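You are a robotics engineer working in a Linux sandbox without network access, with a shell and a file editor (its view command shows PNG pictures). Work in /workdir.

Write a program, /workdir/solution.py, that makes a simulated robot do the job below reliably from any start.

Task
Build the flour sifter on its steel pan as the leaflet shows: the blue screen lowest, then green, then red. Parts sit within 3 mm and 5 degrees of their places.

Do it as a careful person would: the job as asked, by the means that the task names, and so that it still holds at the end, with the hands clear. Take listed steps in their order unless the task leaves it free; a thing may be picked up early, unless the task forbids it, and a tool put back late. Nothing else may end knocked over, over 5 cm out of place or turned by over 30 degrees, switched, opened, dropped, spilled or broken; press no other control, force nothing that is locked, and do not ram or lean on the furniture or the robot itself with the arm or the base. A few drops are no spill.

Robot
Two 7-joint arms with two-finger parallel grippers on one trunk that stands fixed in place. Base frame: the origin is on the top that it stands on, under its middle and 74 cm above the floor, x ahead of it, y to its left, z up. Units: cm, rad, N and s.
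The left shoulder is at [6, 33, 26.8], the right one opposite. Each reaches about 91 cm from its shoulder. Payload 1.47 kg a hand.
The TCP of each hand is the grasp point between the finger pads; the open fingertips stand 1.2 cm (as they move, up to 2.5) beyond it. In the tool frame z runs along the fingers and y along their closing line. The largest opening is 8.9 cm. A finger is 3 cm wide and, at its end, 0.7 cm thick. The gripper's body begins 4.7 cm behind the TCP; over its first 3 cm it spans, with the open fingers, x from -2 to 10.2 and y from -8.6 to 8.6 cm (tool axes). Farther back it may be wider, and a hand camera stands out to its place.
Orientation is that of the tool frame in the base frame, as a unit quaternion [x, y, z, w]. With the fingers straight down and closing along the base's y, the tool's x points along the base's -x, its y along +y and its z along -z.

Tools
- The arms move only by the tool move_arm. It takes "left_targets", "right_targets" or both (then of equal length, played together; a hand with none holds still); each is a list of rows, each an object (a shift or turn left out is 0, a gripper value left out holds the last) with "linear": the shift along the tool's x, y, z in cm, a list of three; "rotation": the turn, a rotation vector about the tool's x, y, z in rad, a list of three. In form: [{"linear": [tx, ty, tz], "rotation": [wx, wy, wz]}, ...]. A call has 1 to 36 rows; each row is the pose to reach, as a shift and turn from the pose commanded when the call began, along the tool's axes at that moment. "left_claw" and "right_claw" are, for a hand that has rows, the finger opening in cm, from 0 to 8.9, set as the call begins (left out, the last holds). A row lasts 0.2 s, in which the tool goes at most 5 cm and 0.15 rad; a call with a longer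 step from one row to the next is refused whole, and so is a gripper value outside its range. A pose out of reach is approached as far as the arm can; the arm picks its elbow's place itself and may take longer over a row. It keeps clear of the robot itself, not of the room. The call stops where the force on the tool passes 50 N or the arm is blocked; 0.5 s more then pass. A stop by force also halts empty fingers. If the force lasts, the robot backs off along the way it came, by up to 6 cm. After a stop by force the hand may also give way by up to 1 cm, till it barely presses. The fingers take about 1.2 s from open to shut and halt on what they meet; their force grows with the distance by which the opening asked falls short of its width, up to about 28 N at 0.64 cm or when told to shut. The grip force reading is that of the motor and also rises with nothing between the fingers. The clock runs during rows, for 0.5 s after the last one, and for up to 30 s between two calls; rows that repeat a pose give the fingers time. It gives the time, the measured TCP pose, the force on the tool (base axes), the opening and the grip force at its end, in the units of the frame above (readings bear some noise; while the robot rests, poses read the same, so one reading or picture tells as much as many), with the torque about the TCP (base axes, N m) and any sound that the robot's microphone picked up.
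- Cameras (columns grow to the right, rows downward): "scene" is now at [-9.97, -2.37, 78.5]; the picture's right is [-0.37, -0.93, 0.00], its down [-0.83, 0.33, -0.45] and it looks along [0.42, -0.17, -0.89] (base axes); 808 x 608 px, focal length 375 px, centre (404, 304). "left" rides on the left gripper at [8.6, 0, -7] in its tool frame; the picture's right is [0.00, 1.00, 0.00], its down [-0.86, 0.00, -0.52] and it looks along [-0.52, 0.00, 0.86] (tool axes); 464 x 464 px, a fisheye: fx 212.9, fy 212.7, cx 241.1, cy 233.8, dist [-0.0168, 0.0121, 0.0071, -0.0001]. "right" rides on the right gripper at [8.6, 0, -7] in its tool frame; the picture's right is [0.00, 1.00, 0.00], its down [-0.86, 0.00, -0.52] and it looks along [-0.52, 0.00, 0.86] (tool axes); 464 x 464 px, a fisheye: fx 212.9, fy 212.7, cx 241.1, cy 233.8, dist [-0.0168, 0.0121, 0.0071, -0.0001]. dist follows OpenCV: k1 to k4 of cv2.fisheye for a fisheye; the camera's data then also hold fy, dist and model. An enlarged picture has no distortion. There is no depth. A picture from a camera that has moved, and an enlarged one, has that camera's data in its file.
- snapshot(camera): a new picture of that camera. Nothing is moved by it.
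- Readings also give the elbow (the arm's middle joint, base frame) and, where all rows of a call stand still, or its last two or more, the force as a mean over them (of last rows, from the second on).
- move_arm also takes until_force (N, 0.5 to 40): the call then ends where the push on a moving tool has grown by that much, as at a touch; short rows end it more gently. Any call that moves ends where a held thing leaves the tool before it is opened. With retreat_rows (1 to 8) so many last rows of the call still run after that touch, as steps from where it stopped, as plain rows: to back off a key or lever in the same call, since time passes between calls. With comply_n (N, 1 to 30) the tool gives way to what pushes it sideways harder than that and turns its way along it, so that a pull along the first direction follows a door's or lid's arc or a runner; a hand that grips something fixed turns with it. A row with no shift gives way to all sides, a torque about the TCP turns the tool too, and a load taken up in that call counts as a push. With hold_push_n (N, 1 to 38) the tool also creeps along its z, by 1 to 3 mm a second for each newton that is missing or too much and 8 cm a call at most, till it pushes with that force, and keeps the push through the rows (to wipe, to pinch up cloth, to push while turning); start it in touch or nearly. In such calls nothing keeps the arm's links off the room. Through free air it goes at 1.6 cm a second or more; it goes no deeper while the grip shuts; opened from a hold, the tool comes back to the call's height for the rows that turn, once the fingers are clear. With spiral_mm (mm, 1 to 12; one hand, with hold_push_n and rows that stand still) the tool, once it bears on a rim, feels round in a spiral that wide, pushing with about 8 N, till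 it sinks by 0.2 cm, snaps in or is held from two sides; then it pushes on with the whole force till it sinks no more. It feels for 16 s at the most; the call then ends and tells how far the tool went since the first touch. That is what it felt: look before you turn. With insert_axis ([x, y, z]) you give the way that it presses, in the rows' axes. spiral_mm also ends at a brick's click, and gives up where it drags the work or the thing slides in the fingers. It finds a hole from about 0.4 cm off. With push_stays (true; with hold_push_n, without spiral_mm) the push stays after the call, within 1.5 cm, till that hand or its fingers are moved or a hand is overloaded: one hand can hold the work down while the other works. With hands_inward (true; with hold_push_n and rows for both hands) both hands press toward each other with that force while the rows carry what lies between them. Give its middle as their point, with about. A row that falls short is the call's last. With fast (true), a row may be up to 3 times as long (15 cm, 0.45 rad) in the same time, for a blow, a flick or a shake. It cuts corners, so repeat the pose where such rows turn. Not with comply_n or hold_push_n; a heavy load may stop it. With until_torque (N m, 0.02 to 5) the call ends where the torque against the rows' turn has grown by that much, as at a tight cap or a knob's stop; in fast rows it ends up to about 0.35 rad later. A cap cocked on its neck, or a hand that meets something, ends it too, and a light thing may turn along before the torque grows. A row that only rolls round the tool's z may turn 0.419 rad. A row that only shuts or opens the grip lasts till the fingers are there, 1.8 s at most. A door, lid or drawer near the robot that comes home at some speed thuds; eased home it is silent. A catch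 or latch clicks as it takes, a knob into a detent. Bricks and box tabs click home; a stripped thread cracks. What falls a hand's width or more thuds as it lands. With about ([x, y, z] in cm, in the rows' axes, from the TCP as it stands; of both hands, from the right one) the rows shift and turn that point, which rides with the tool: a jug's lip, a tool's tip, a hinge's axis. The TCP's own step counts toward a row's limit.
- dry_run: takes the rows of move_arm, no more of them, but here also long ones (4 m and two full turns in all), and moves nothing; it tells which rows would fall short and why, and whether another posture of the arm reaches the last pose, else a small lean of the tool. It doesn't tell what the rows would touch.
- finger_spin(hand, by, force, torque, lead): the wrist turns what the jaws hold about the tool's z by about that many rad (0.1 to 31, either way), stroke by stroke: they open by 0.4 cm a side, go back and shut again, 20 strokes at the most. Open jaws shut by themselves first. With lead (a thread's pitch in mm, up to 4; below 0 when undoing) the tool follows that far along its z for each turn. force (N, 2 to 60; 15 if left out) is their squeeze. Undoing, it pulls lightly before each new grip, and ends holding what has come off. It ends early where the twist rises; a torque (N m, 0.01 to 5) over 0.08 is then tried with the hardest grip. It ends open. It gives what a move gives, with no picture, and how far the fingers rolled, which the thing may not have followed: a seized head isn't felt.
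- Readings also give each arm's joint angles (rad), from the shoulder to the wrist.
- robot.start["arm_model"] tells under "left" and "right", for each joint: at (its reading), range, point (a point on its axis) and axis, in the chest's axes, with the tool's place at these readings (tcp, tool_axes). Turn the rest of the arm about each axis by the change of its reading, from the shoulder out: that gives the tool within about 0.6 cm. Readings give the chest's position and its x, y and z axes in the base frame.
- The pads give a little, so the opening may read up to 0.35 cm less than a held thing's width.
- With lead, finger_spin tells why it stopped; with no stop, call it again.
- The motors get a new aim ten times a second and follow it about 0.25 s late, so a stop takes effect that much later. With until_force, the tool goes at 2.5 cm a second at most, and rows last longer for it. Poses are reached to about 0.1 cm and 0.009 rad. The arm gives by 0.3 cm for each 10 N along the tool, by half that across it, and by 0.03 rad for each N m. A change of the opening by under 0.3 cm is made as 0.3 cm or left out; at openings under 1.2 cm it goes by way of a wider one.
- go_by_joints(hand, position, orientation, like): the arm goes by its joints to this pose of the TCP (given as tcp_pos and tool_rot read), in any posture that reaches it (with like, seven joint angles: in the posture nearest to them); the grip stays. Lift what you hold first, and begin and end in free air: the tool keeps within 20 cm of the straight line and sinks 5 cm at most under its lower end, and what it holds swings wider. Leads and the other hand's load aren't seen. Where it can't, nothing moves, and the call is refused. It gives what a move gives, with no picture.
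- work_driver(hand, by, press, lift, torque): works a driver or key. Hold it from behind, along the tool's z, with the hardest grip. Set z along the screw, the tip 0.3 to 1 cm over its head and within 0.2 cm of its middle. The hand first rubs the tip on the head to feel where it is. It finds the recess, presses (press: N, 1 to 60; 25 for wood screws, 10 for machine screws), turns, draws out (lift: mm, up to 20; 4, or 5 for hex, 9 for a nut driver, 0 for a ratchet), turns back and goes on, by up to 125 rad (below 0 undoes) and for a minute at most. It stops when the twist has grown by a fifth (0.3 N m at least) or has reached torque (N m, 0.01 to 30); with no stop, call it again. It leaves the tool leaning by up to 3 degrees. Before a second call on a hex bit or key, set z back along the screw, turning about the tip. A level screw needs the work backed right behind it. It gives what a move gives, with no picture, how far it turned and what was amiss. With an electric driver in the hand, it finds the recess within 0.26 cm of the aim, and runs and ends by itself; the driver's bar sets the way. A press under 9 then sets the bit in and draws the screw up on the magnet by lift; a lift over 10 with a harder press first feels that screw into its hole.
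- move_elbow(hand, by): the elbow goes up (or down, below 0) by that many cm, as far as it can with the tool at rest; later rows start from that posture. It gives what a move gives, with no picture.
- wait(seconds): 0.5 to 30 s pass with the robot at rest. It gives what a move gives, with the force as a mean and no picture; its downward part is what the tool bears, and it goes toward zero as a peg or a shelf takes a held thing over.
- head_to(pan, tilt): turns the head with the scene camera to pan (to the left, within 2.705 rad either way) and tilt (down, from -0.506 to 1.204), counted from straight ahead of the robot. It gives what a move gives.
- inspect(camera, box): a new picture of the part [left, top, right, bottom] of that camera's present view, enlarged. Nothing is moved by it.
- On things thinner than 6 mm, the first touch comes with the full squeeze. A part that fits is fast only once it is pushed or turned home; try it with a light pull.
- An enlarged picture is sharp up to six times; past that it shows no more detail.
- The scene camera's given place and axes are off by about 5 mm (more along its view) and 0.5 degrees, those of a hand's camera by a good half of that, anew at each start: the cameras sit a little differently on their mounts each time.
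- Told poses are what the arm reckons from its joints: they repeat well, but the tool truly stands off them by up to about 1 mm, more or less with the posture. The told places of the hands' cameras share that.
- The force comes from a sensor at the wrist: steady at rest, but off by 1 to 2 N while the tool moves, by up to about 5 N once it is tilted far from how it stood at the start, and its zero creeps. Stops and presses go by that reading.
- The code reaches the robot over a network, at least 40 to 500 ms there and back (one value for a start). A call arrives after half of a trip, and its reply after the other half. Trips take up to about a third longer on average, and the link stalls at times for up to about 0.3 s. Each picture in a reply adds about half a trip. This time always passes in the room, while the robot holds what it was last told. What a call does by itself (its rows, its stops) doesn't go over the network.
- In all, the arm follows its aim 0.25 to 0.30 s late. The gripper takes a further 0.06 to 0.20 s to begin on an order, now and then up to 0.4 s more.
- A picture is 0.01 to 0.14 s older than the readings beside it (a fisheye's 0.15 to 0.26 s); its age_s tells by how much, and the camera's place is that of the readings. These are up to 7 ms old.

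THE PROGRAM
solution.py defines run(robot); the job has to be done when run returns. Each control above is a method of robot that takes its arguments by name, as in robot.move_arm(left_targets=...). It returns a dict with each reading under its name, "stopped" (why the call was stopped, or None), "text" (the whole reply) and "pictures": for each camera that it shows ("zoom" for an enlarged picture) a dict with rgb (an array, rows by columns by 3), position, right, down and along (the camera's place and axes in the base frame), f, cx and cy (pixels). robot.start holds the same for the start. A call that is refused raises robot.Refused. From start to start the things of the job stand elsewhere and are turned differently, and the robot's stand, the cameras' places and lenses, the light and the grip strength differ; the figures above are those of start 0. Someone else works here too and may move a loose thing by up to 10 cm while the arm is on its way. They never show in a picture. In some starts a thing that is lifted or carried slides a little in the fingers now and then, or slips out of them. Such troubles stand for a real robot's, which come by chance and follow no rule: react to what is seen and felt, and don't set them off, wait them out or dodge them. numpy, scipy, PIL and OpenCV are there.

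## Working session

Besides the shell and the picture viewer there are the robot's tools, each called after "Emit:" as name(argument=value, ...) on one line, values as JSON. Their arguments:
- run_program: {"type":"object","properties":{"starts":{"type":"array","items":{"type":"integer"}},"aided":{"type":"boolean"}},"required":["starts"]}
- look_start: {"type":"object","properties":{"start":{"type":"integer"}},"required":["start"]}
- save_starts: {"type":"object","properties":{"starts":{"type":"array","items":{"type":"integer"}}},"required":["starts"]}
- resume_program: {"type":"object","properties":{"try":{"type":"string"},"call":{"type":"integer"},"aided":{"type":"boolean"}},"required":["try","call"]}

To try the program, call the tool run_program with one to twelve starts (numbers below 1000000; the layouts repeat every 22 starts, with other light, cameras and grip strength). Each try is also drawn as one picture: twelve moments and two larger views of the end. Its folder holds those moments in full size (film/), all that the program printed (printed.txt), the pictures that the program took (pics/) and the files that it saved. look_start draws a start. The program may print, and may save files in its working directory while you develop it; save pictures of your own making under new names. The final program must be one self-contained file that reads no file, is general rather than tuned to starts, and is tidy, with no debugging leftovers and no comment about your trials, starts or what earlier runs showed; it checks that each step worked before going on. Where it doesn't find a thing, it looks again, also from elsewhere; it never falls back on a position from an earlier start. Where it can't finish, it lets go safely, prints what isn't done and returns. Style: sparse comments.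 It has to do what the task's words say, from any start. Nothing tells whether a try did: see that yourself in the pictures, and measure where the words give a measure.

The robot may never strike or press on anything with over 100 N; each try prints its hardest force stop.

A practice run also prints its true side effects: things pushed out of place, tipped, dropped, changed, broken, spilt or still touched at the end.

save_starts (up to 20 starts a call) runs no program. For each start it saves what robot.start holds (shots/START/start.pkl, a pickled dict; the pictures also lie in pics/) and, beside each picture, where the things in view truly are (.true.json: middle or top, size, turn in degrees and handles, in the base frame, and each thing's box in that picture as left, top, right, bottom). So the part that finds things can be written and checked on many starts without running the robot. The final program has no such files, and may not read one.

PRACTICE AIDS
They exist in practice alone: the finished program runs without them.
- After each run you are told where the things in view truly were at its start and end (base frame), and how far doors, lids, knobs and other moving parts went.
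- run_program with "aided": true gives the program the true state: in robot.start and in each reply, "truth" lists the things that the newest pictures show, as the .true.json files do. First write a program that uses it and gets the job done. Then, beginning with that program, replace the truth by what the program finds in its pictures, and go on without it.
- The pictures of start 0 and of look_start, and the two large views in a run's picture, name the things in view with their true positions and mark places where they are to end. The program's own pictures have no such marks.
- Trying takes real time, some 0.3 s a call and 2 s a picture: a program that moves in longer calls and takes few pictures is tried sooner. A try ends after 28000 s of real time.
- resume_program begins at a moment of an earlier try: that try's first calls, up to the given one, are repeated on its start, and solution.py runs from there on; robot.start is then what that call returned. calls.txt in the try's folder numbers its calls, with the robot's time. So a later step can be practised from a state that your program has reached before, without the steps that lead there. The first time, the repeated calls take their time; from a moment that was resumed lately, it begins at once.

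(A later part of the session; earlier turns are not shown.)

Emit:
run_program(starts=[41,1,2,3,4,5,7,8])

```text
start 41: the program ran to its end; ended at 411 s after 222 calls; force stops 0; side effects: none; picture: runs/012_start41/film.png
truly, at the start (base frame, cm): sifter pan middle [28.7, -0.2, 1.8], turned -93.0 degrees; sieve frame middle [19.2, 18.5, 2.0], turned -3.0 degrees; fine screen middle [28.0, -12.2, 1.1], turned -77.0 degrees; sweeper middle [46.2, 32.2, 0.8], turned -102.0 degrees; sieve frame middle [12.3, 0.0, 2.0], turned -169.0 degrees; medium screen middle [30.5, 11.8, 1.1], turned 179.0 degrees; sweeper middle [15.9, -20.8, 0.8], turned 82.0 degrees; sieve frame middle [25.3, 29.8, 2.0], turned 179.0 degrees; coarse screen middle [35.4, -25.1, 1.1], turned 33.0 degrees; sweeper middle [43.0, 10.7, 0.8], turned -38.0 degrees; sifter lid middle [43.5, -5.0, 1.5], turned -90.0 degrees; flour sifter leaflet middle [58.4, 2.0, 13.3], turned -90.0 degrees; light switch rocker middle [68.4, -50.0, 45.3], turned to 7.0 degrees (shut -7.0, open 7.0); spindle middle [36.5, 42.8, 8.1], turned -90.0 degrees; spindle holder middle [36.5, 42.8, 1.5], turned -90.0 degrees
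truly, at the end (base frame, cm): sifter pan middle [28.7, -0.2, 1.8], turned -93.0 degrees; sieve frame middle [28.7, -0.3, 8.2], turned -19.0 degrees; fine screen middle [28.7, -0.2, 5.0], turned -48.0 degrees; sweeper middle [28.1, -0.6, 5.1], turned -147.0 degrees; sieve frame middle [28.7, -0.2, 4.9], turned -156.0 degrees; medium screen middle [28.7, -0.2, 8.3], turned 119.0 degrees; sweeper middle [28.9, 0.5, 11.7], turned 82.0 degrees; sieve frame middle [28.8, -0.2, 11.5], turned 148.0 degrees; coarse screen middle [28.8, -0.3, 11.6], turned 58.0 degrees; sweeper middle [29.3, -0.7, 8.4], turned -38.0 degrees; sifter lid middle [28.7, -0.2, 14.3], turned -90.0 degrees
truly, parts that move: light switch rocker turns from -7 (shut) to 7 (open) degrees: 7 at the start, 7 to 7 on the way, 7 at the end

start 1: the program ran to its end; ended at 314 s after 187 calls; force stops 0; side effects: none; picture: runs/012_start1/film.png
truly, at the start (base frame, cm): sifter pan middle [41.8, 5.8, 1.8], turned -1.0 degrees; sieve frame middle [24.6, 12.0, 2.0], turned 87.0 degrees; fine screen middle [29.6, -8.1, 1.1], turned 80.0 degrees; sweeper middle [44.7, 16.9, 0.8], turned 58.0 degrees; sieve frame middle [13.5, -13.4, 2.0], turned 167.0 degrees; medium screen middle [23.1, 26.8, 1.1], turned 49.0 degrees; sweeper middle [47.4, -19.4, 0.8], turned 119.0 degrees; sieve frame middle [42.0, 30.9, 2.0], turned -154.0 degrees; coarse screen middle [31.5, -27.7, 1.1], turned -99.0 degrees; sweeper middle [28.8, 2.4, 0.8], turned 172.0 degrees; sifter lid middle [46.6, -6.7, 1.5], turned -84.0 degrees; flour sifter leaflet middle [63.4, 2.0, 13.3], turned -90.0 degrees; spindle middle [41.5, 42.8, 8.1], turned -90.0 degrees; light switch rocker middle [73.4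, -50.0, 45.3], turned to 7.0 degrees (shut -7.0, open 7.0); spindle holder middle [41.5, 42.8, 1.5], turned -90.0 degrees
truly, at the end (base frame, cm): sifter pan middle [41.8, 5.8, 1.8], turned -1.0 degrees; sieve frame middle [41.9, 5.8, 8.2], turned 86.0 degrees; fine screen middle [41.9, 5.8, 5.0], turned 96.0 degrees; sweeper middle [41.8, 6.5, 5.1], turned 89.0 degrees; sieve frame middle [41.9, 5.8, 11.5], turned 150.0 degrees; medium screen middle [41.9, 5.9, 8.3], turned 19.0 degrees; sweeper middle [41.1, 5.6, 8.4], turned -166.0 degrees; sieve frame middle [41.9, 5.8, 4.9], turned 176.0 degrees; coarse screen middle [41.9, 5.9, 11.6], turned -69.0 degrees; sweeper middle [41.2, 6.3, 11.7], turned 156.0 degrees; sifter lid middle [41.9, 5.8, 14.3], turned -114.0 degrees
truly, parts that move: light switch rocker turns from -7 (shut) to 7 (open) degrees: 7 at the start, 7 to 7 on the way, 7 at the end

start 2: the program ran to its end; ended at 335 s after 186 calls; force stops 0; side effects: none; picture: runs/012_start2/film.png
truly, at the start (base frame, cm): sifter pan middle [26.6, -2.1, 1.8], turned 50.0 degrees; sieve frame middle [15.4, 19.2, 2.0], turned -176.0 degrees; fine screen middle [37.2, -36.9, 1.1], turned 127.0 degrees; sweeper middle [12.7, 6.6, 0.8], turned -179.0 degrees; sieve frame middle [10.9, -8.8, 2.0], turned -5.0 degrees; medium screen middle [40.4, 2.1, 1.1], turned -137.0 degrees; sweeper middle [6.0, -20.7, 0.8], turned -167.0 degrees; sieve frame middle [34.1, 16.5, 2.0], turned -124.0 degrees; coarse screen middle [23.4, -35.5, 1.1], turned -49.0 degrees; sweeper middle [21.8, -20.8, 0.8], turned -15.0 degrees; sifter lid middle [35.7, -16.6, 1.5], turned -78.0 degrees; flour sifter leaflet middle [58.4, -8.0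, 13.3], turned -90.0 degrees
truly, at the end (base frame, cm): sifter pan middle [26.6, -2.1, 1.8], turned 50.0 degrees; sieve frame middle [26.6, -2.1, 8.2], turned 173.0 degrees; fine screen middle [26.6, -2.0, 5.0], turned 173.0 degrees; sweeper middle [25.8, -1.8, 5.1], turned 166.0 degrees; sieve frame middle [26.6, -2.1, 4.9], turned 16.0 degrees; medium screen middle [26.6, -2.0, 8.3], turned -137.0 degrees; sweeper middle [25.8, -1.9, 11.7], turned 178.0 degrees; sieve frame middle [26.6, -2.1, 11.5], turned -124.0 degrees; coarse screen middle [26.6, -2.0, 11.6], turned -4.0 degrees; sweeper middle [27.3, -2.2, 8.4], turned -16.0 degrees; sifter lid middle [26.6, -2.0, 14.3], turned -62.0 degrees
truly, parts that move: light switch rocker turns from -7 (shut) to 7 (open) degrees: 7 at the start, 7 to 7 on the way, 7 at the end

start 3: the program ran to its end; ended at 372 s after 187 calls; force stops 0; side effects: none; picture: runs/012_start3/film.png
truly, at the start (base frame, cm): sifter pan middle [45.2, -18.5, 1.8], turned 12.0 degrees; sieve frame middle [25.8, 14.3, 2.0], turned 84.0 degrees; fine screen middle [19.2, 2.5, 1.1], turned 116.0 degrees; sweeper middle [36.3, 23.3, 0.8], turned 60.0 degrees; sieve frame middle [32.7, 2.4, 2.0], turned 161.0 degrees; medium screen middle [59.1, 27.9, 1.1], turned 100.0 degrees; sweeper middle [33.3, -11.2, 0.8], turned -7.0 degrees; sieve frame middle [24.8, 32.0, 2.0], turned -63.0 degrees; coarse screen middle [21.2, -16.5, 1.1], turned 61.0 degrees; sweeper middle [42.4, 14.1, 0.8], turned -105.0 degrees; sifter lid middle [46.9, 2.0, 1.5], turned 163.0 degrees; flour sifter leaflet middle [63.7, 0.3, 13.3], turned -90.0 degrees; light switch rocker middle [73.4, -50.0, 45.3], turned to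 7.0 degrees (shut -7.0, open 7.0); spindle middle [41.5, 42.8, 8.1], turned -90.0 degrees
truly, at the end (base frame, cm): sifter pan middle [45.2, -18.5, 1.8], turned 12.0 degrees; sieve frame middle [45.2, -18.5, 8.2], turned 39.0 degrees; fine screen middle [45.3, -18.5, 5.0], turned 86.0 degrees; sweeper middle [46.0, -18.1, 11.7], turned 30.0 degrees; sieve frame middle [45.3, -18.5, 4.9], turned 128.0 degrees; medium screen middle [45.3, -18.4, 8.3], turned 100.0 degrees; sweeper middle [46.0, -18.6, 5.1], turned -7.0 degrees; sieve frame middle [45.3, -18.4, 11.5], turned -67.0 degrees; coarse screen middle [45.3, -18.5, 11.6], turned 46.0 degrees; sweeper middle [44.9, -19.1, 8.4], turned -117.0 degrees; sifter lid middle [45.3, -18.5, 14.3], turned 149.0 degrees
truly, parts that move: light switch rocker turns from -7 (shut) to 7 (open) degrees: 7 at the start, 7 to 7 on the way, 7 at the end

start 4: the program ran to its end; ended at 292 s after 185 calls; force stops 0; side effects: none; picture: runs/012_start4/film.png
truly, at the start (base frame, cm): sifter pan middle [14.2, 5.9, 1.8], turned -72.0 degrees; sieve frame middle [15.4, 21.5, 2.0], turned 49.0 degrees; fine screen middle [29.0, -6.1, 1.1], turned -105.0 degrees; sweeper middle [42.4, 19.2, 0.8], turned 164.0 degrees; sieve frame middle [11.8, -10.7, 2.0], turned -165.0 degrees; medium screen middle [30.9, 18.7, 1.1], turned 57.0 degrees; sweeper middle [41.3, -15.5, 0.8], turned -169.0 degrees; sieve frame middle [29.7, 33.1, 2.0], turned -102.0 degrees; coarse screen middle [26.7, -17.7, 1.1], turned -82.0 degrees; sweeper middle [35.2, 4.8, 0.8], turned 135.0 degrees; sifter lid middle [43.5, -5.0, 1.5], turned -90.0 degrees; flour sifter leaflet middle [58.4, 2.0, 13.3], turned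 -90.0 degrees; light switch rocker middle [68.4, -50.0, 45.3], turned to 7.0 degrees (shut -7.0, open 7.0); spindle middle [36.5, 42.8, 8.1], turned -90.0 degrees
truly, at the end (base frame, cm): sifter pan middle [14.2, 5.9, 1.8], turned -72.0 degrees; sieve frame middle [14.3, 5.9, 8.2], turned 50.0 degrees; fine screen middle [14.3, 5.9, 5.0], turned -62.0 degrees; sweeper middle [13.7, 6.3, 11.7], turned 140.0 degrees; sieve frame middle [14.3, 5.9, 4.9], turned -166.0 degrees; medium screen middle [14.2, 5.9, 8.3], turned 87.0 degrees; sweeper middle [13.8, 5.3, 5.1], turned -123.0 degrees; sieve frame middle [14.3, 5.9, 11.5], turned -52.0 degrees; coarse screen middle [14.3, 5.8, 11.6], turned -85.0 degrees; sweeper middle [13.5, 5.9, 8.4], turned 179.0 degrees; sifter lid middle [14.3, 5.9, 14.3], turned -120.0 degrees
truly, parts that move: light switch rocker turns from -7 (shut) to 7 (open) degrees: 7 at the start, 7 to 7 on the way, 7 at the end

start 5: the program ran to its end; ended at 337 s after 190 calls; force stops 0; side effects: none; picture: runs/012_start5/film.png
truly, at the start (base frame, cm): sifter pan middle [36.5, -4.9, 1.8], turned -94.0 degrees; sieve frame middle [21.3, 3.1, 2.0], turned 151.0 degrees; fine screen middle [28.9, -19.3, 1.1], turned -74.0 degrees; sweeper middle [33.6, 5.6, 0.8], turned 148.0 degrees; sieve frame middle [15.4, -11.9, 2.0], turned -57.0 degrees; medium screen middle [52.4, 28.9, 1.1], turned 120.0 degrees; sweeper middle [49.5, -30.4, 0.8], turned -156.0 degrees; sieve frame middle [31.3, 17.5, 2.0], turned 105.0 degrees; coarse screen middle [34.0, -32.1, 1.1], turned -64.0 degrees; sweeper middle [42.2, 9.5, 0.8], turned 90.0 degrees; sifter lid middle [48.5, -10.0, 1.5], turned -90.0 degrees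; flour sifter leaflet middle [64.0, -1.8, 13.3], turned -89.0 degrees; light switch rocker middle [73.4, -55.0, 45.3], turned to 7.0 degrees (shut -7.0, open 7.0); spindle middle [41.5, 37.8, 8.1], turned -90.0 degrees
truly, at the end (base frame, cm): sifter pan middle [36.5, -4.9, 1.8], turned -94.0 degrees; sieve frame middle [36.6, -4.9, 4.9], turned 134.0 degrees; fine screen middle [36.6, -4.8, 5.0], turned -59.0 degrees; sweeper middle [36.3, -4.2, 11.7], turned 121.0 degrees; sieve frame middle [36.6, -4.9, 8.2], turned -55.0 degrees; medium screen middle [36.6, -4.9, 8.3], turned 90.0 degrees; sweeper middle [36.4, -5.5, 5.1], turned -111.0 degrees; sieve frame middle [36.6, -4.9, 11.5], turned 90.0 degrees; coarse screen middle [36.7, -4.8, 11.6], turned -18.0 degrees; sweeper middle [37.1, -4.4, 8.4], turned 45.0 degrees; sifter lid middle [36.5, -4.9, 14.3], turned -90.0 degrees
truly, parts that move: light switch rocker turns from -7 (shut) to 7 (open) degrees: 7 at the start, 7 to 7 on the way, 7 at the end

start 7: the program ran to its end; ended at 319 s after 201 calls; force stops 0; side effects: none; picture: runs/012_start7/film.png
truly, at the start (base frame, cm): sifter pan middle [35.1, 2.3, 1.8], turned -83.0 degrees; sieve frame middle [21.3, 12.5, 2.0], turned -64.0 degrees; fine screen middle [35.5, -9.9, 1.1], turned -94.0 degrees; sweeper middle [11.4, 15.3, 0.8], turned -179.0 degrees; sieve frame middle [13.8, -3.8, 2.0], turned 171.0 degrees; medium screen middle [35.7, 15.7, 1.1], turned -62.0 degrees; sweeper middle [41.0, -20.0, 0.8], turned 139.0 degrees; sieve frame middle [49.6, 32.4, 2.0], turned -175.0 degrees; coarse screen middle [29.1, -27.5, 1.1], turned -14.0 degrees; sweeper middle [46.0, 18.6, 0.8], turned -87.0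 degrees; sifter lid middle [48.5, -5.0, 1.5], turned -90.0 degrees; flour sifter leaflet middle [64.2, 1.1, 13.3], turned -90.0 degrees; spindle middle [41.5, 42.8, 8.1], turned -90.0 degrees; spindle holder middle [41.5, 42.8, 1.5], turned -90.0 degrees
truly, at the end (base frame, cm): sifter pan middle [35.1, 2.3, 1.8], turned -83.0 degrees; sieve frame middle [35.2, 2.3, 8.2], turned -62.0 degrees; fine screen middle [35.2, 2.3, 5.0], turned -79.0 degrees; sieve frame middle [35.1, 2.2, 4.9], turned -160.0 degrees; medium screen middle [35.2, 2.3, 8.3], turned -62.0 degrees; sweeper middle [34.6, 2.7, 11.7], turned 154.0 degrees; sieve frame middle [35.2, 2.3, 11.5], turned 158.0 degrees; coarse screen middle [35.3, 2.3, 11.6], turned 16.0 degrees; sweeper middle [35.4, 1.7, 5.1], turned -73.0 degrees; sifter lid middle [35.2, 2.3, 14.3], turned -90.0 degrees

start 8: the program ran to its end; ended at 335 s after 185 calls; force stops 0; side effects: none; picture: runs/012_start8/film.png
truly, at the start (base frame, cm): sifter pan middle [31.1, 1.7, 1.8], turned -178.0 degrees; sieve frame middle [12.2, 10.2, 2.0], turned -108.0 degrees; fine screen middle [32.0, -10.4, 1.1], turned -99.0 degrees; sweeper middle [49.5, 31.3, 0.8], turned 11.0 degrees; sieve frame middle [13.5, -4.0, 2.0], turned -118.0 degrees; medium screen middle [27.7, 15.5, 1.1], turned -82.0 degrees; sweeper middle [32.4, -24.9, 0.8], turned 172.0 degrees; sieve frame middle [19.9, 27.8, 2.0], turned -177.0 degrees; coarse screen middle [10.8, -17.9, 1.1], turned -94.0 degrees; sweeper middle [39.9, 14.2, 0.8], turned 166.0 degrees; sifter lid middle [43.5, -5.0, 1.5], turned -90.0 degrees; flour sifter leaflet middle [58.4, 2.0, 13.3], turned -90.0 degrees
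truly, at the end (base frame, cm): sifter pan middle [31.1, 1.7, 1.8], turned -178.0 degrees; sieve frame middle [31.3, 1.7, 8.2], turned -93.0 degrees; fine screen middle [31.2, 1.7, 5.0], turned -99.0 degrees; sweeper middle [32.0, 1.5, 8.4], turned -19.0 degrees; sieve frame middle [31.2, 1.7, 4.9], turned -90.0 degrees; medium screen middle [31.3, 1.7, 8.3], turned -97.0 degrees; sweeper middle [30.6, 1.6, 11.7], turned -159.0 degrees; sieve frame middle [31.3, 1.8, 11.5], turned -132.0 degrees; coarse screen middle [31.3, 1.9, 11.6], turned -109.0 degrees; sweeper middle [30.6, 2.1, 5.1], turned 146.0 degrees; sifter lid middle [31.3, 1.9, 14.3], turned -86.0 degrees
```

```bash
cd /workdir; cat > dev/lg.sh <<'E'
#!/bin/bash
# short report of troubles
for d in "$@"; do echo "## $d $(tail -2 $d/log.txt | cut -c8-60 | tr '\n' ' ')"; grep -E "NOTE|REFUSED|HIGH|CRASH|^ *[0-9.]+ [a-z]+: |Error" $d/log.txt | cut -c1-150; done
E
chmod +x dev/lg.sh; dev/lg.sh runs/012*; grep -c dry: runs/012*/log.txt | tr '\n' ' '; grep -A9 -E "== (1|4|7|10) " runs/012_start8/log.txt | grep -v "^--" | cut -c8-190
```

```text
## runs/012_start1 The sifter is built. cpu 6.7 
## runs/012_start2 The sifter is built. cpu 6.6 
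## runs/012_start3 The sifter is built. cpu 6.4 
## runs/012_start4 The sifter is built. cpu 6.6 
## runs/012_start41 The sifter is built. cpu 8.3 
  69.4 blue: the fingers missed the blue
 156.5    NOTE move_arm None ["left hand out of reach, approached as far as the arm can: row 3 (row 3: the arm would meet the robot's body; short by 0
 158.1 frame: the fingers missed the frame
## runs/012_start5 The sifter is built. cpu 6.4 
## runs/012_start7 The sifter is built. cpu 7.2 
 185.8 frame: the fingers missed the frame
## runs/012_start8 The sifter is built. cpu 6.2 
runs/012_start1/log.txt:0 runs/012_start2/log.txt:0 runs/012_start3/log.txt:0 runs/012_start4/log.txt:0 runs/012_start41/log.txt:0 runs/012_start5/log.txt:0 runs/012_start7/log.txt:0 runs/012_start8/log.txt:0 == 1 frame left grasp [17.58 -2.93  4.5  -1.31  0.  ] put [33.91  4.71  7.4  -0.79  0.  ] clear 3.7 cal [31.   1.8  0.   0.   0.   0.   0.   0. ]
   fit 2 frame [13.38 -3.89 -0.04] d [-0.22  0.11 -0.04] score 0.72
   fit 3 pan [30.93  1.77  0.01] d [-0.07 -0.03  0.05] score 0.72
   fit 4 frame [26.9   5.8   5.51] d [-0.17  0.08  0.  ] score 0.70
   held [-0.18  0.06 -0.  ] o 0.51
   seat True [0.   0.03 0.01] 
   fit 5 frame [30.93  1.77  2.89] d [ 0.   -0.   -0.02] score 0.70
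   drift [0.   0.02]
== 2 blue left grasp [ 31.8  -10.2    3.2   -1.05   0.  ] put [31.07  1.7   7.1  -1.05  0.  ] clear 3.0 cal [31.07  1.7  -0.15  0.05  0.01  0.    0.    0.  ]
   fit 6 blue [ 31.88 -10.26  -0.04] d [ 0.2  -0.17 -0.03] score 0.72
== 4 frame left grasp [15.97 12.66  4.5  -1.05  0.  ] put [34.03  4.63 10.7  -0.79  0.  ] clear 4.2 cal [31.11  1.72 -0.15  0.08  0.01  0.    0.    0.  ]
   fit 14 frame [12.07 10.35 -0.05] d [-0.18 -0.34 -0.03] score 0.70
   fit 15 frame [30.97  1.77  2.91] d [0.02 0.   0.03] score 0.55
   fit 16 frame [27.11  5.71  8.99] d [ 0.04 -0.02  0.1 ] score 0.66
   held [ 0.04 -0.01 -0.1 ] o 0.58
   seat True [ 0.02 -0.02  0.05] 
   fit 17 frame [31.    1.69  6.19] d [ 0.03 -0.08 -0.03] score 0.70
   drift [ 0.03 -0.04]
== 5 green left grasp [27.4  15.6   3.2  -0.52  0.  ] put [31.11  1.73 10.4  -0.79  0.  ] clear 4.2 cal [31.11  1.73 -0.13  0.08  0.01  0.    0.    0.  ]
   fit 18 blue [27.51 15.47 -0.05] d [ 0.26 -0.13 -0.04] score 0.68
== 7 frame left grasp [24.12 28.4   4.5  -1.57  0.  ] put [34.07  4.63 14.   -0.79  0.  ] clear 5.6 cal [31.16  1.72 -0.13  0.09  0.01  0.    0.    0.  ]
   fit 26 frame [19.84 28.02 -0.02] d [-0.06 -0.52 -0.01] score 0.70
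   fit 27 frame [31.06  1.75  6.18] d [ 0.06  0.01 -0.  ] score 0.52
   fit 28 frame [27.18  5.67 12.13] d [0.01 0.01 0.01] score 0.69
   held [-0.   -0.01 -0.01] o 0.58
   seat True [-0.   -0.04 -0.02] 
   fit 29 frame [31.08  1.66  9.56] d [ 0.02 -0.1   0.07] score 0.68
   drift [ 0.02 -0.09]
== 8 red right grasp [ 10.82 -17.17   3.33   1.31  -0.35] put [31.61  2.46 13.83  1.05 -0.35] clear 6.6 cal [31.18  1.72 -0.13  0.09  0.02  0.    0.    0.  ]
   fit 30 blue [ 10.53 -18.11  -0.19] d [-0.07 -0.11 -0.19] score 0.65
== 10 lid right grasp [43.6  -4.8   3.85  0.79  0.  ] put [31.17  1.72 16.65  0.79  0.  ] clear 2.4 cal [31.17  1.72 -0.13  0.09  0.02 -0.06 -0.18  0.2 ]
   fit 38 lid [43.26 -4.91 -0.2 ] d [-0.17 -0.19  0.01] score 0.64
   fit 39 frame [31.02  1.87  9.28] d [ 0.02  0.08 -0.02] score 0.53
   fit 40 lid [27.07 -2.03 15.13] d [-0.03 -0.   -0.2 ] score 0.68
   held [-0.02 -0.02  0.2 ] o 2.21
   seat True [0.06 0.04 0.01] 
   fit 41 lid [31.02  1.92 12.58] d [ 0.    0.04 -0.  ] score 0.65
   drift [ 0.05 -0.02]
The sifter is built.
cpu 6.2
```

```bash
cd /workdir && wc -l dev/main.py dev/hook.py && sed -n 1,330p dev/main.py
```

```text
  822 dev/main.py
   51 dev/hook.py
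  873 total
"""Builds the flour sifter on its pan. Units are cm, rad and N; places are in the base frame."""
from dataclasses import dataclass
from itertools import product

import cv2
import numpy as np
from numpy.linalg import norm
from scipy.ndimage import maximum_filter
from scipy.signal import fftconvolve
from scipy.spatial.transform import Rotation


@dataclass(frozen=True)
class Shape:
    radius: float
    height: float
    edges: list         # circles that show in a picture: radius, height
    solids: list        # rings that block the view: inner and outer radius, foot, top
    tip: float = 0.0    # height of the fingertips over the foot in the grip
    offset: float = 0.0  # distance of the grip from the axis
    width: float = 0.0  # thickness at the grip
    entry: float = 0.0  # way from the first possible touch down to the seat


FRAME = Shape(4.4, 4.0, [(4.39, 3.99), (4.19, 4.01), (4.09, 3.9), (3.37, 1.0), (4.4, 0.74)],
              [(4.15, 4.35, 0.7, 3.9)], tip=2.0, offset=4.12, width=0.55, entry=0.7)
SCREEN = Shape(4.0, 2.2, [(4.0, 0.9), (3.49, 0.91), (4.01, 0.18), (0.89, 0.35), (0.6, 2.05), (0.44, 2.21)],
               [(3.55, 3.93, 0, 0.87), (0, 0.52, 0, 2.05)], tip=0.7, width=1.18, entry=3.0)
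SHAPES = dict(
    pan=Shape(4.4, 3.6, [(4.39, 3.59), (4.19, 3.6), (4.09, 3.51)], [(4.15, 4.35, 0, 3.5)]),
    frame=FRAME, blue=SCREEN, green=SCREEN, red=SCREEN,
    sweeper=Shape(3.3, 1.6, [(1.035, 1.6), (0.665, 1.6), (1.04, 0.03)], [(0.72, 1.0, 0, 1.56)],
                  tip=0.72, width=2.06, entry=1.8),
    lid=Shape(4.4, 3.0, [(4.39, 0.88), (4.29, 1.02), (1.09, 2.81), (0.9, 3.02)],
              [(0, 4.25, 0, 0.85), (0, 1.02, 0, 2.8)], tip=1.35, width=2.18, entry=0.7))

# The leaflet's order, with the height of each part's foot.
ORDER = [('pan', 0.0),
         ('frame', 2.9), ('blue', 3.9), ('sweeper', 4.3),
         ('frame', 6.2), ('green', 7.2), ('sweeper', 7.6),
         ('frame', 9.5), ('red', 10.5), ('sweeper', 10.9),
         ('lid', 12.8)]

UP = np.array([0.0, 0.0, 1.0])
OUTWARD = dict(left=1, right=-1)
SHOULDER = {side: np.array([6.0, 33.0 * sign]) for side, sign in OUTWARD.items()}
TRUNK = [(0.0, 0.0, 4.5, 60.0)] + [(*place, 6.5, 35.0) for place in SHOULDER.values()]
FINGERTIP = 2.5
WRIST = 24.7
TONES = np.float32([[1 / 3, 1 / 3, 1 / 3], [1, 0, -1], [-0.5, 1, -0.5]])


class Trouble(Exception):
    """A step did not go as it should."""


@dataclass(eq=False)
class Part:
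    name: str
    at: np.ndarray  # middle of its foot

    @property
    def shape(self):
        return SHAPES[self.name]


# Geometry

def wrap(angle):
    return (angle + np.pi) % (2 * np.pi) - np.pi


def ramp(value, low, high):
    return np.clip((value - low) / (high - low), 0, 1)


def steps(reach, step):
    n = int(np.ceil(reach / step - 1e-6))
    return np.arange(-n, n + 1) * step


def grid(*axes):
    return np.stack(np.meshgrid(*axes, indexing='ij'), -1).reshape(-1, len(axes))


def block(*spans):
    return grid(*[np.linspace(low, high, int(np.ceil((high - low) / 2)) + 1) for low, high in spans])


def circle(radius, height, n):
    angles = np.linspace(0, 2 * np.pi, n, endpoint=False)
    return np.c_[radius * np.cos(angles), radius * np.sin(angles), np.full(n, height)]


def in_solids(points, solids):
    r, z = np.hypot(points[..., 0], points[..., 1]), points[..., 2]
    return np.any([(r >= inner) & (r <= outer) & (z > foot) & (z < top) for inner, outer, foot, top in solids], 0)


def attitude(pose):
    """A pose is x, y, z, the bearing of the hand's camera, and the fingers' lean toward it."""
    return Rotation.from_euler('ZY', [pose[3] + np.pi, pose[4] + np.pi])


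def raised(pose, by):
    return pose + [0, 0, by, 0, 0]


def at_height(pose, height):
    return raised(pose, height - pose[2])


def trace(way, step, turn):
    poses = []
    for a, b in zip(way, way[1:]):
        n = int(max(norm(b[:3] - a[:3]) / step, norm(b[3:] - a[3:]) / turn)) + 1
        poses += list(np.linspace(a, b, n + 1)[1:])
    return np.array(poses)


def hand_points(opening):
    """Points on the hand's outside, in the tool frame."""
    gap = opening / 2
    finger = np.vstack([block((-1.6, 1.6), (gap, gap + 0.7), (1.6, FINGERTIP)),
                        block((-1.6, 1.6), (gap + 1.5, gap + 1.5), (-2, 1.6)),
                        block((-1.4, 1.4), (gap + 2, 5.4 + 0.4 * opening), (-6, -2.8))])
    return np.vstack([finger, finger * [1, -1, 1],
                      block((-2.6, 2.6), (-5.2, 5.2), (-4.6, -4.6)), block((-3.6, 7.5), (-1, 1), (-10, -10)),
                      block((-5.8, -5.8), (-1.8, 1.8), (-12, -8)), block((7.5, 11), (-1.6, 1.6), (-9.5, -6.6)),
                      circle(5.8, -11, 12), circle(5, -17, 12), circle(5, -23, 12)])


def in_hand(points, opening):
    x, y, z = abs(points[..., 0]), abs(points[..., 1]) - opening / 2, points[..., 2]
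    finger = (x < 2) & (y > -0.3) & (y < np.interp(z, [-6, -1, 1.8, 2], [13, 1.9, 1.9, 1.1])) & (z < 2.8)
    return finger | ((x < 3) & (y < 5) & (z < -4.2))


# Pictures

def project(pic, points):
    d = np.asarray(points, float) - pic['position']
    x, y, z = d @ pic['right'], d @ pic['down'], d @ pic['along']
    if pic.get('model') == 'fisheye':
        r = np.hypot(x, y)
        angle = np.arctan2(r, z)
        scale = angle * np.polyval([*pic['dist'][::-1], 1], angle ** 2) / np.maximum(r, 1e-9)
    else:
        scale = 1 / np.maximum(z, 1e-3)
    return np.stack([pic['cx'] + pic['f'] * x * scale, pic['cy'] + pic.get('fy', pic['f']) * y * scale], -1)


def sample(image, uv):
    uv = np.clip(uv, -1e4, 1e4).astype(np.float32)
    return cv2.remap(image, uv[..., 0], uv[..., 1], cv2.INTER_LINEAR)


def blur(image, sigma):
    return cv2.GaussianBlur(image.astype(np.float32), (0, 0), sigma)


def edge_field(rgb, sigma, weights):
    image = blur(rgb, sigma)
    level = (blur(image, 4 * sigma) + 8) * 8 / sigma
    gx, gy = (cv2.Sobel(image, -1, *order) / level @ (TONES.T * weights) for order in ((1, 0), (0, 1)))
    return np.dstack([(gx * gx).sum(2), (gx * gy).sum(2), (gy * gy).sum(2)])


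def edge_at(field, uv, normal):
    """Strength of the edge across `normal`, and how well it runs that way."""
    e = sample(field, uv)
    u, v = normal[..., 0], normal[..., 1]
    across = np.maximum(e[..., 0] * u * u + 2 * e[..., 1] * u * v + e[..., 2] * v * v, 0)
    return np.sqrt(across), (across / (e[..., 0] + e[..., 2] + 1e-9)) ** 3


def outline(pic, shape, at, hides):
    """The points of a part's edges that are in view, from its foot, and their normals in the picture."""
    points = np.vstack([circle(r, z, 96 if r > 2 or shape.radius < 4 else 32) for r, z in shape.edges])
    rays = points[:, None] + (pic['position'] - at - points)[:, None] * np.linspace(0.004, 0.85, 150)[:, None]
    uv = project(pic, at + points)
    seen = ~(in_solids(rays, shape.solids) | hides(at + rays, at)).any(1)
    seen &= (uv > 6).all(1) & (uv < np.array(pic['rgb'].shape[1::-1]) - 7).all(1)
    along = project(pic, at + points + 0.01 * np.cross(UP, points)) - uv
    normal = along[:, ::-1] * [1, -1] / norm(along, axis=1)[:, None]
    return points[seen], normal[seen]


def fit_edges(pic, shape, guess, span, hides):
    """Fits an upright part near `guess`; gives the middle of its foot and the share of its edges found."""
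    sight = guess - pic['position']
    scale = pic['f'] / norm(sight)
    basis = np.array([[1, 0, 0], [0, 1, 0], sight / sight[2]])
    weights = np.float32([0.35 if shape is SCREEN else 1, 1.3, 1.3])

    points, normal = outline(pic, shape, guess, hides)
    if len(points) < 40:
        return guess, 0.0
    field = edge_field(pic['rgb'], max(1.5, 0.05 * scale), weights)
    places = guess + grid(steps(span, 0.1), steps(span, 0.1), steps(0.9, 0.3)) @ basis
    votes = []
    for some in np.array_split(places, len(places) // 1000 + 1):
        strength, aligned = edge_at(field, project(pic, some[:, None] + points[::3]), normal[::3])
        votes.extend((strength / np.hypot(strength, 0.05) * aligned).mean(1))
    at = places[np.argmax(votes)]

    points, normal = outline(pic, shape, at, hides)
    if len(points) < 40:
        return at, 0.0
    uv = project(pic, at + points)
    motions = [*np.eye(3), *(np.cross(axis, points) for axis in np.eye(3)[:2])]
    gain = np.stack([((project(pic, at + points + 0.002 * motion) - uv) * normal).sum(1) / (0.002 * scale)
                     for motion in motions], 1)
    line = steps(0.5, 0.01)
    strength, aligned = edge_at(edge_field(pic['rgb'], max(0.8, 0.016 * scale), weights),
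                                uv[:, None] + normal[:, None] * line[:, None] * scale, normal[:, None])
    strength = cv2.GaussianBlur(strength, (0, 1), 1.5)
    crests = (strength > np.roll(strength, 1, 1)) & (strength > np.roll(strength, -1, 1))
    crests = crests * aligned * strength ** 2 / (strength ** 2 + 0.015 ** 2)

    def settle(change):
        for _ in range(20):
            weight = crests * np.exp(-0.5 * ((line - (gain @ change)[:, None]) / 0.025) ** 2)
            stiffness = gain.T @ (gain * weight.sum(1)[:, None]) + np.diag([0.01, 0.01, 0.01, 40, 40])
            change = np.linalg.solve(stiffness, gain.T @ (weight @ line))
        return at + change[:3], weight.sum(1).mean()

    shifts = grid(steps(0.21, 0.03), steps(0.21, 0.03), steps(0.48, 0.06)) @ basis
    nearness = crests @ np.exp(-0.5 * ((line[:, None] - line) / 0.025) ** 2)
    index = np.clip(np.rint((shifts @ gain[:, :3].T - line[0]) * 100).astype(int), 0, len(line) - 1)
    votes = nearness[np.arange(len(points)), index].sum(1)
    return max((settle(np.r_[shift, 0, 0]) for shift in shifts[np.argsort(-votes)[:36:5]]), key=lambda fit: fit[1])


CELL = 0.2
XS, YS = np.arange(-6, 76, CELL), np.arange(-70, 64, CELL)
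GROUND = grid(XS, YS, [0]).reshape(len(XS), len(YS), 3)
PATCH = steps(5.4, CELL)[:, None] + 1j * steps(5.4, CELL)


def ring_mean(image, inner, outer, turns=0):
    """Mean over an annulus round each cell, or its harmonic with so many turns."""
    kernel = ((abs(PATCH) >= inner) & (abs(PATCH) <= outer)) * np.exp(-1j * turns * np.angle(PATCH))
    mean = fftconvolve(image, kernel[::-1, ::-1] / abs(kernel).sum(), 'same')
    return mean if turns else mean.real


def peaks(score, least):
    cells = np.argwhere((score == maximum_filter(score, 21)) & (score > least))
    return [(score[i, j], GROUND[i, j].copy()) for i, j in cells]


def opened(mask, rows, columns):
    return cv2.morphologyEx(mask.astype(np.uint8), cv2.MORPH_OPEN, np.ones((rows, columns), np.uint8))


class Overview:
    """A picture laid flat on the table, in tones (light, warm, green) relative to the wood."""

    def __init__(self, pic):
        self.pic = pic
        self.image = np.log(blur(pic['rgb'], 0.7) + 8) @ TONES.T
        uv = project(pic, GROUND)
        self.seen = norm(GROUND - pic['position'], axis=2) < 1.7 * pic['position'][2]
        self.seen &= sample(blur(pic['rgb'].max(2), 2), uv) > 12
        tones = sample(self.image, uv)[self.seen]
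        tones = tones[tones[:, 0] > np.percentile(tones[:, 0], 90) - 0.9]
        self.image -= np.median(tones[tones[:, 1] > np.percentile(tones[:, 1], 85) - 0.15], axis=0)

    def tones(self, height):
        return sample(self.image, project(self.pic, GROUND + height * UP)).transpose(2, 0, 1)

    def grey(self, height):
        return ramp(self.tones(height)[1], -0.1, -0.25)

    def rims(self, height):
        gx, gy = np.gradient(self.tones(height) * np.float32([0.5, 1, 1])[:, None, None], axis=(1, 2))
        slope = gx + 1j * gy
        bearing = (slope * slope).sum(0) / ((abs(slope) ** 2).sum(0) + 0.02 ** 2)
        return ring_mean(bearing, 4.1, 4.55, 2).real

    def parts(self):
        """The parts that stand on the table, the surest first."""
        light, warm, green = self.tones(0.9)
        colours = dict(blue=ramp(warm, -0.6, -1.0), green=ramp(green, 0.1, 0.35),
                       red=ramp(green, -0.15, -0.4) * ramp(warm, -0.2, 0.1))
        scores = {name: 0.3 + ring_mean(colour, 3.5, 4.0) - ring_mean(colour, 2, 3) - ring_mean(colour, 4.6, 5.2)
                  for name, colour in colours.items()}
        plain = (ring_mean(sum(colours.values()), 0, 5) < 0.05) & (ring_mean(light, 2.4, 5.4) > -0.85)

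        knob_light, knob_warm, _ = self.tones(2.5)
        knob = ring_mean(knob_light, 0, 0.8) - ring_mean(light, 2.4, 4) < -0.3
        knob &= ring_mean(knob_warm, 0, 0.8) - ring_mean(warm, 2.4, 4) > 0.15
        grey = self.grey(0.9)
        disc = (ring_mean(grey, 2.4, 4) > 0.8) & (ring_mean(grey, 4.8, 5.4) < 0.6)
        scores['lid'] = 1.25 * self.rims(0.9) * (plain & knob & disc)

        grey = self.grey(3.8)
        inside = ring_mean(grey, 0, 3.8)
        wall = self.rims(3.8) * (plain & (ring_mean(grey, 3.8, 4.4) > 0.5) & (ring_mean(grey, 4.8, 5.4) < 0.65))
        scores['frame'] = wall * (inside < 0.78)
        scores['pan'] = wall * ((inside > 0.9) & ~knob)

        _, warm, green = self.tones(0.45)
        orange = ramp(warm, 0.1, 0.6) * ramp(green, -0.5, -0.3)
        hub = np.maximum(ring_mean(orange, 0, 1.2), 0) * (abs(ring_mean(green, 0, 1.2) + 0.04) < 0.13)
        arms = abs(ring_mean(orange, 1.7, 3.1, 3)) / (ring_mean(orange, 1.7, 3.1) + 0.015)
        scores['sweeper'] = 1.25 * np.sqrt(hub) * arms

        free = ring_mean(self.seen, 0, 4.5) > 0.97
        for x, y, radius, _ in TRUNK:
            free &= norm(GROUND - [x, y, 0], axis=2) > radius + 2
        found = [(value, Part(name, at)) for name, score in scores.items() for value, at in peaks(score * free, 0.62)]
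        found = [part for _, part in sorted(found, key=lambda entry: -entry[0])]
        return [part for i, part in enumerate(found) if all(norm(part.at - other.at) > 3.5 for other in found[:i])]

    def leaflets(self):
        """The x of the leaflets' common foot line, and each one's span in y."""
        grey = self.grey(0) > 0.5
        foot = np.roll(grey, -2, 0) & np.roll(grey, -40, 0) & ~np.roll(grey, 2, 0) & self.seen
        lengths = foot.sum(1) * CELL * (XS > 30) * (XS < 66)
        if lengths.max() < 15:
            return None
        row = int(np.argmax(lengths > 0.6 * lengths.max())) + 1
        count, runs = cv2.connectedComponents(opened((grey & self.seen)[None, row + 4], 1, 25))
        spans = [runs[0] == i for i in range(1, count)]
        return XS[row], [YS[span][[0, -1]] for span in spans if foot[row - 3:row + 4, span].any(0).mean() > 0.4]

    def clutter(self):
        """Small coloured or dark things on the table, as x, y and radius."""
```

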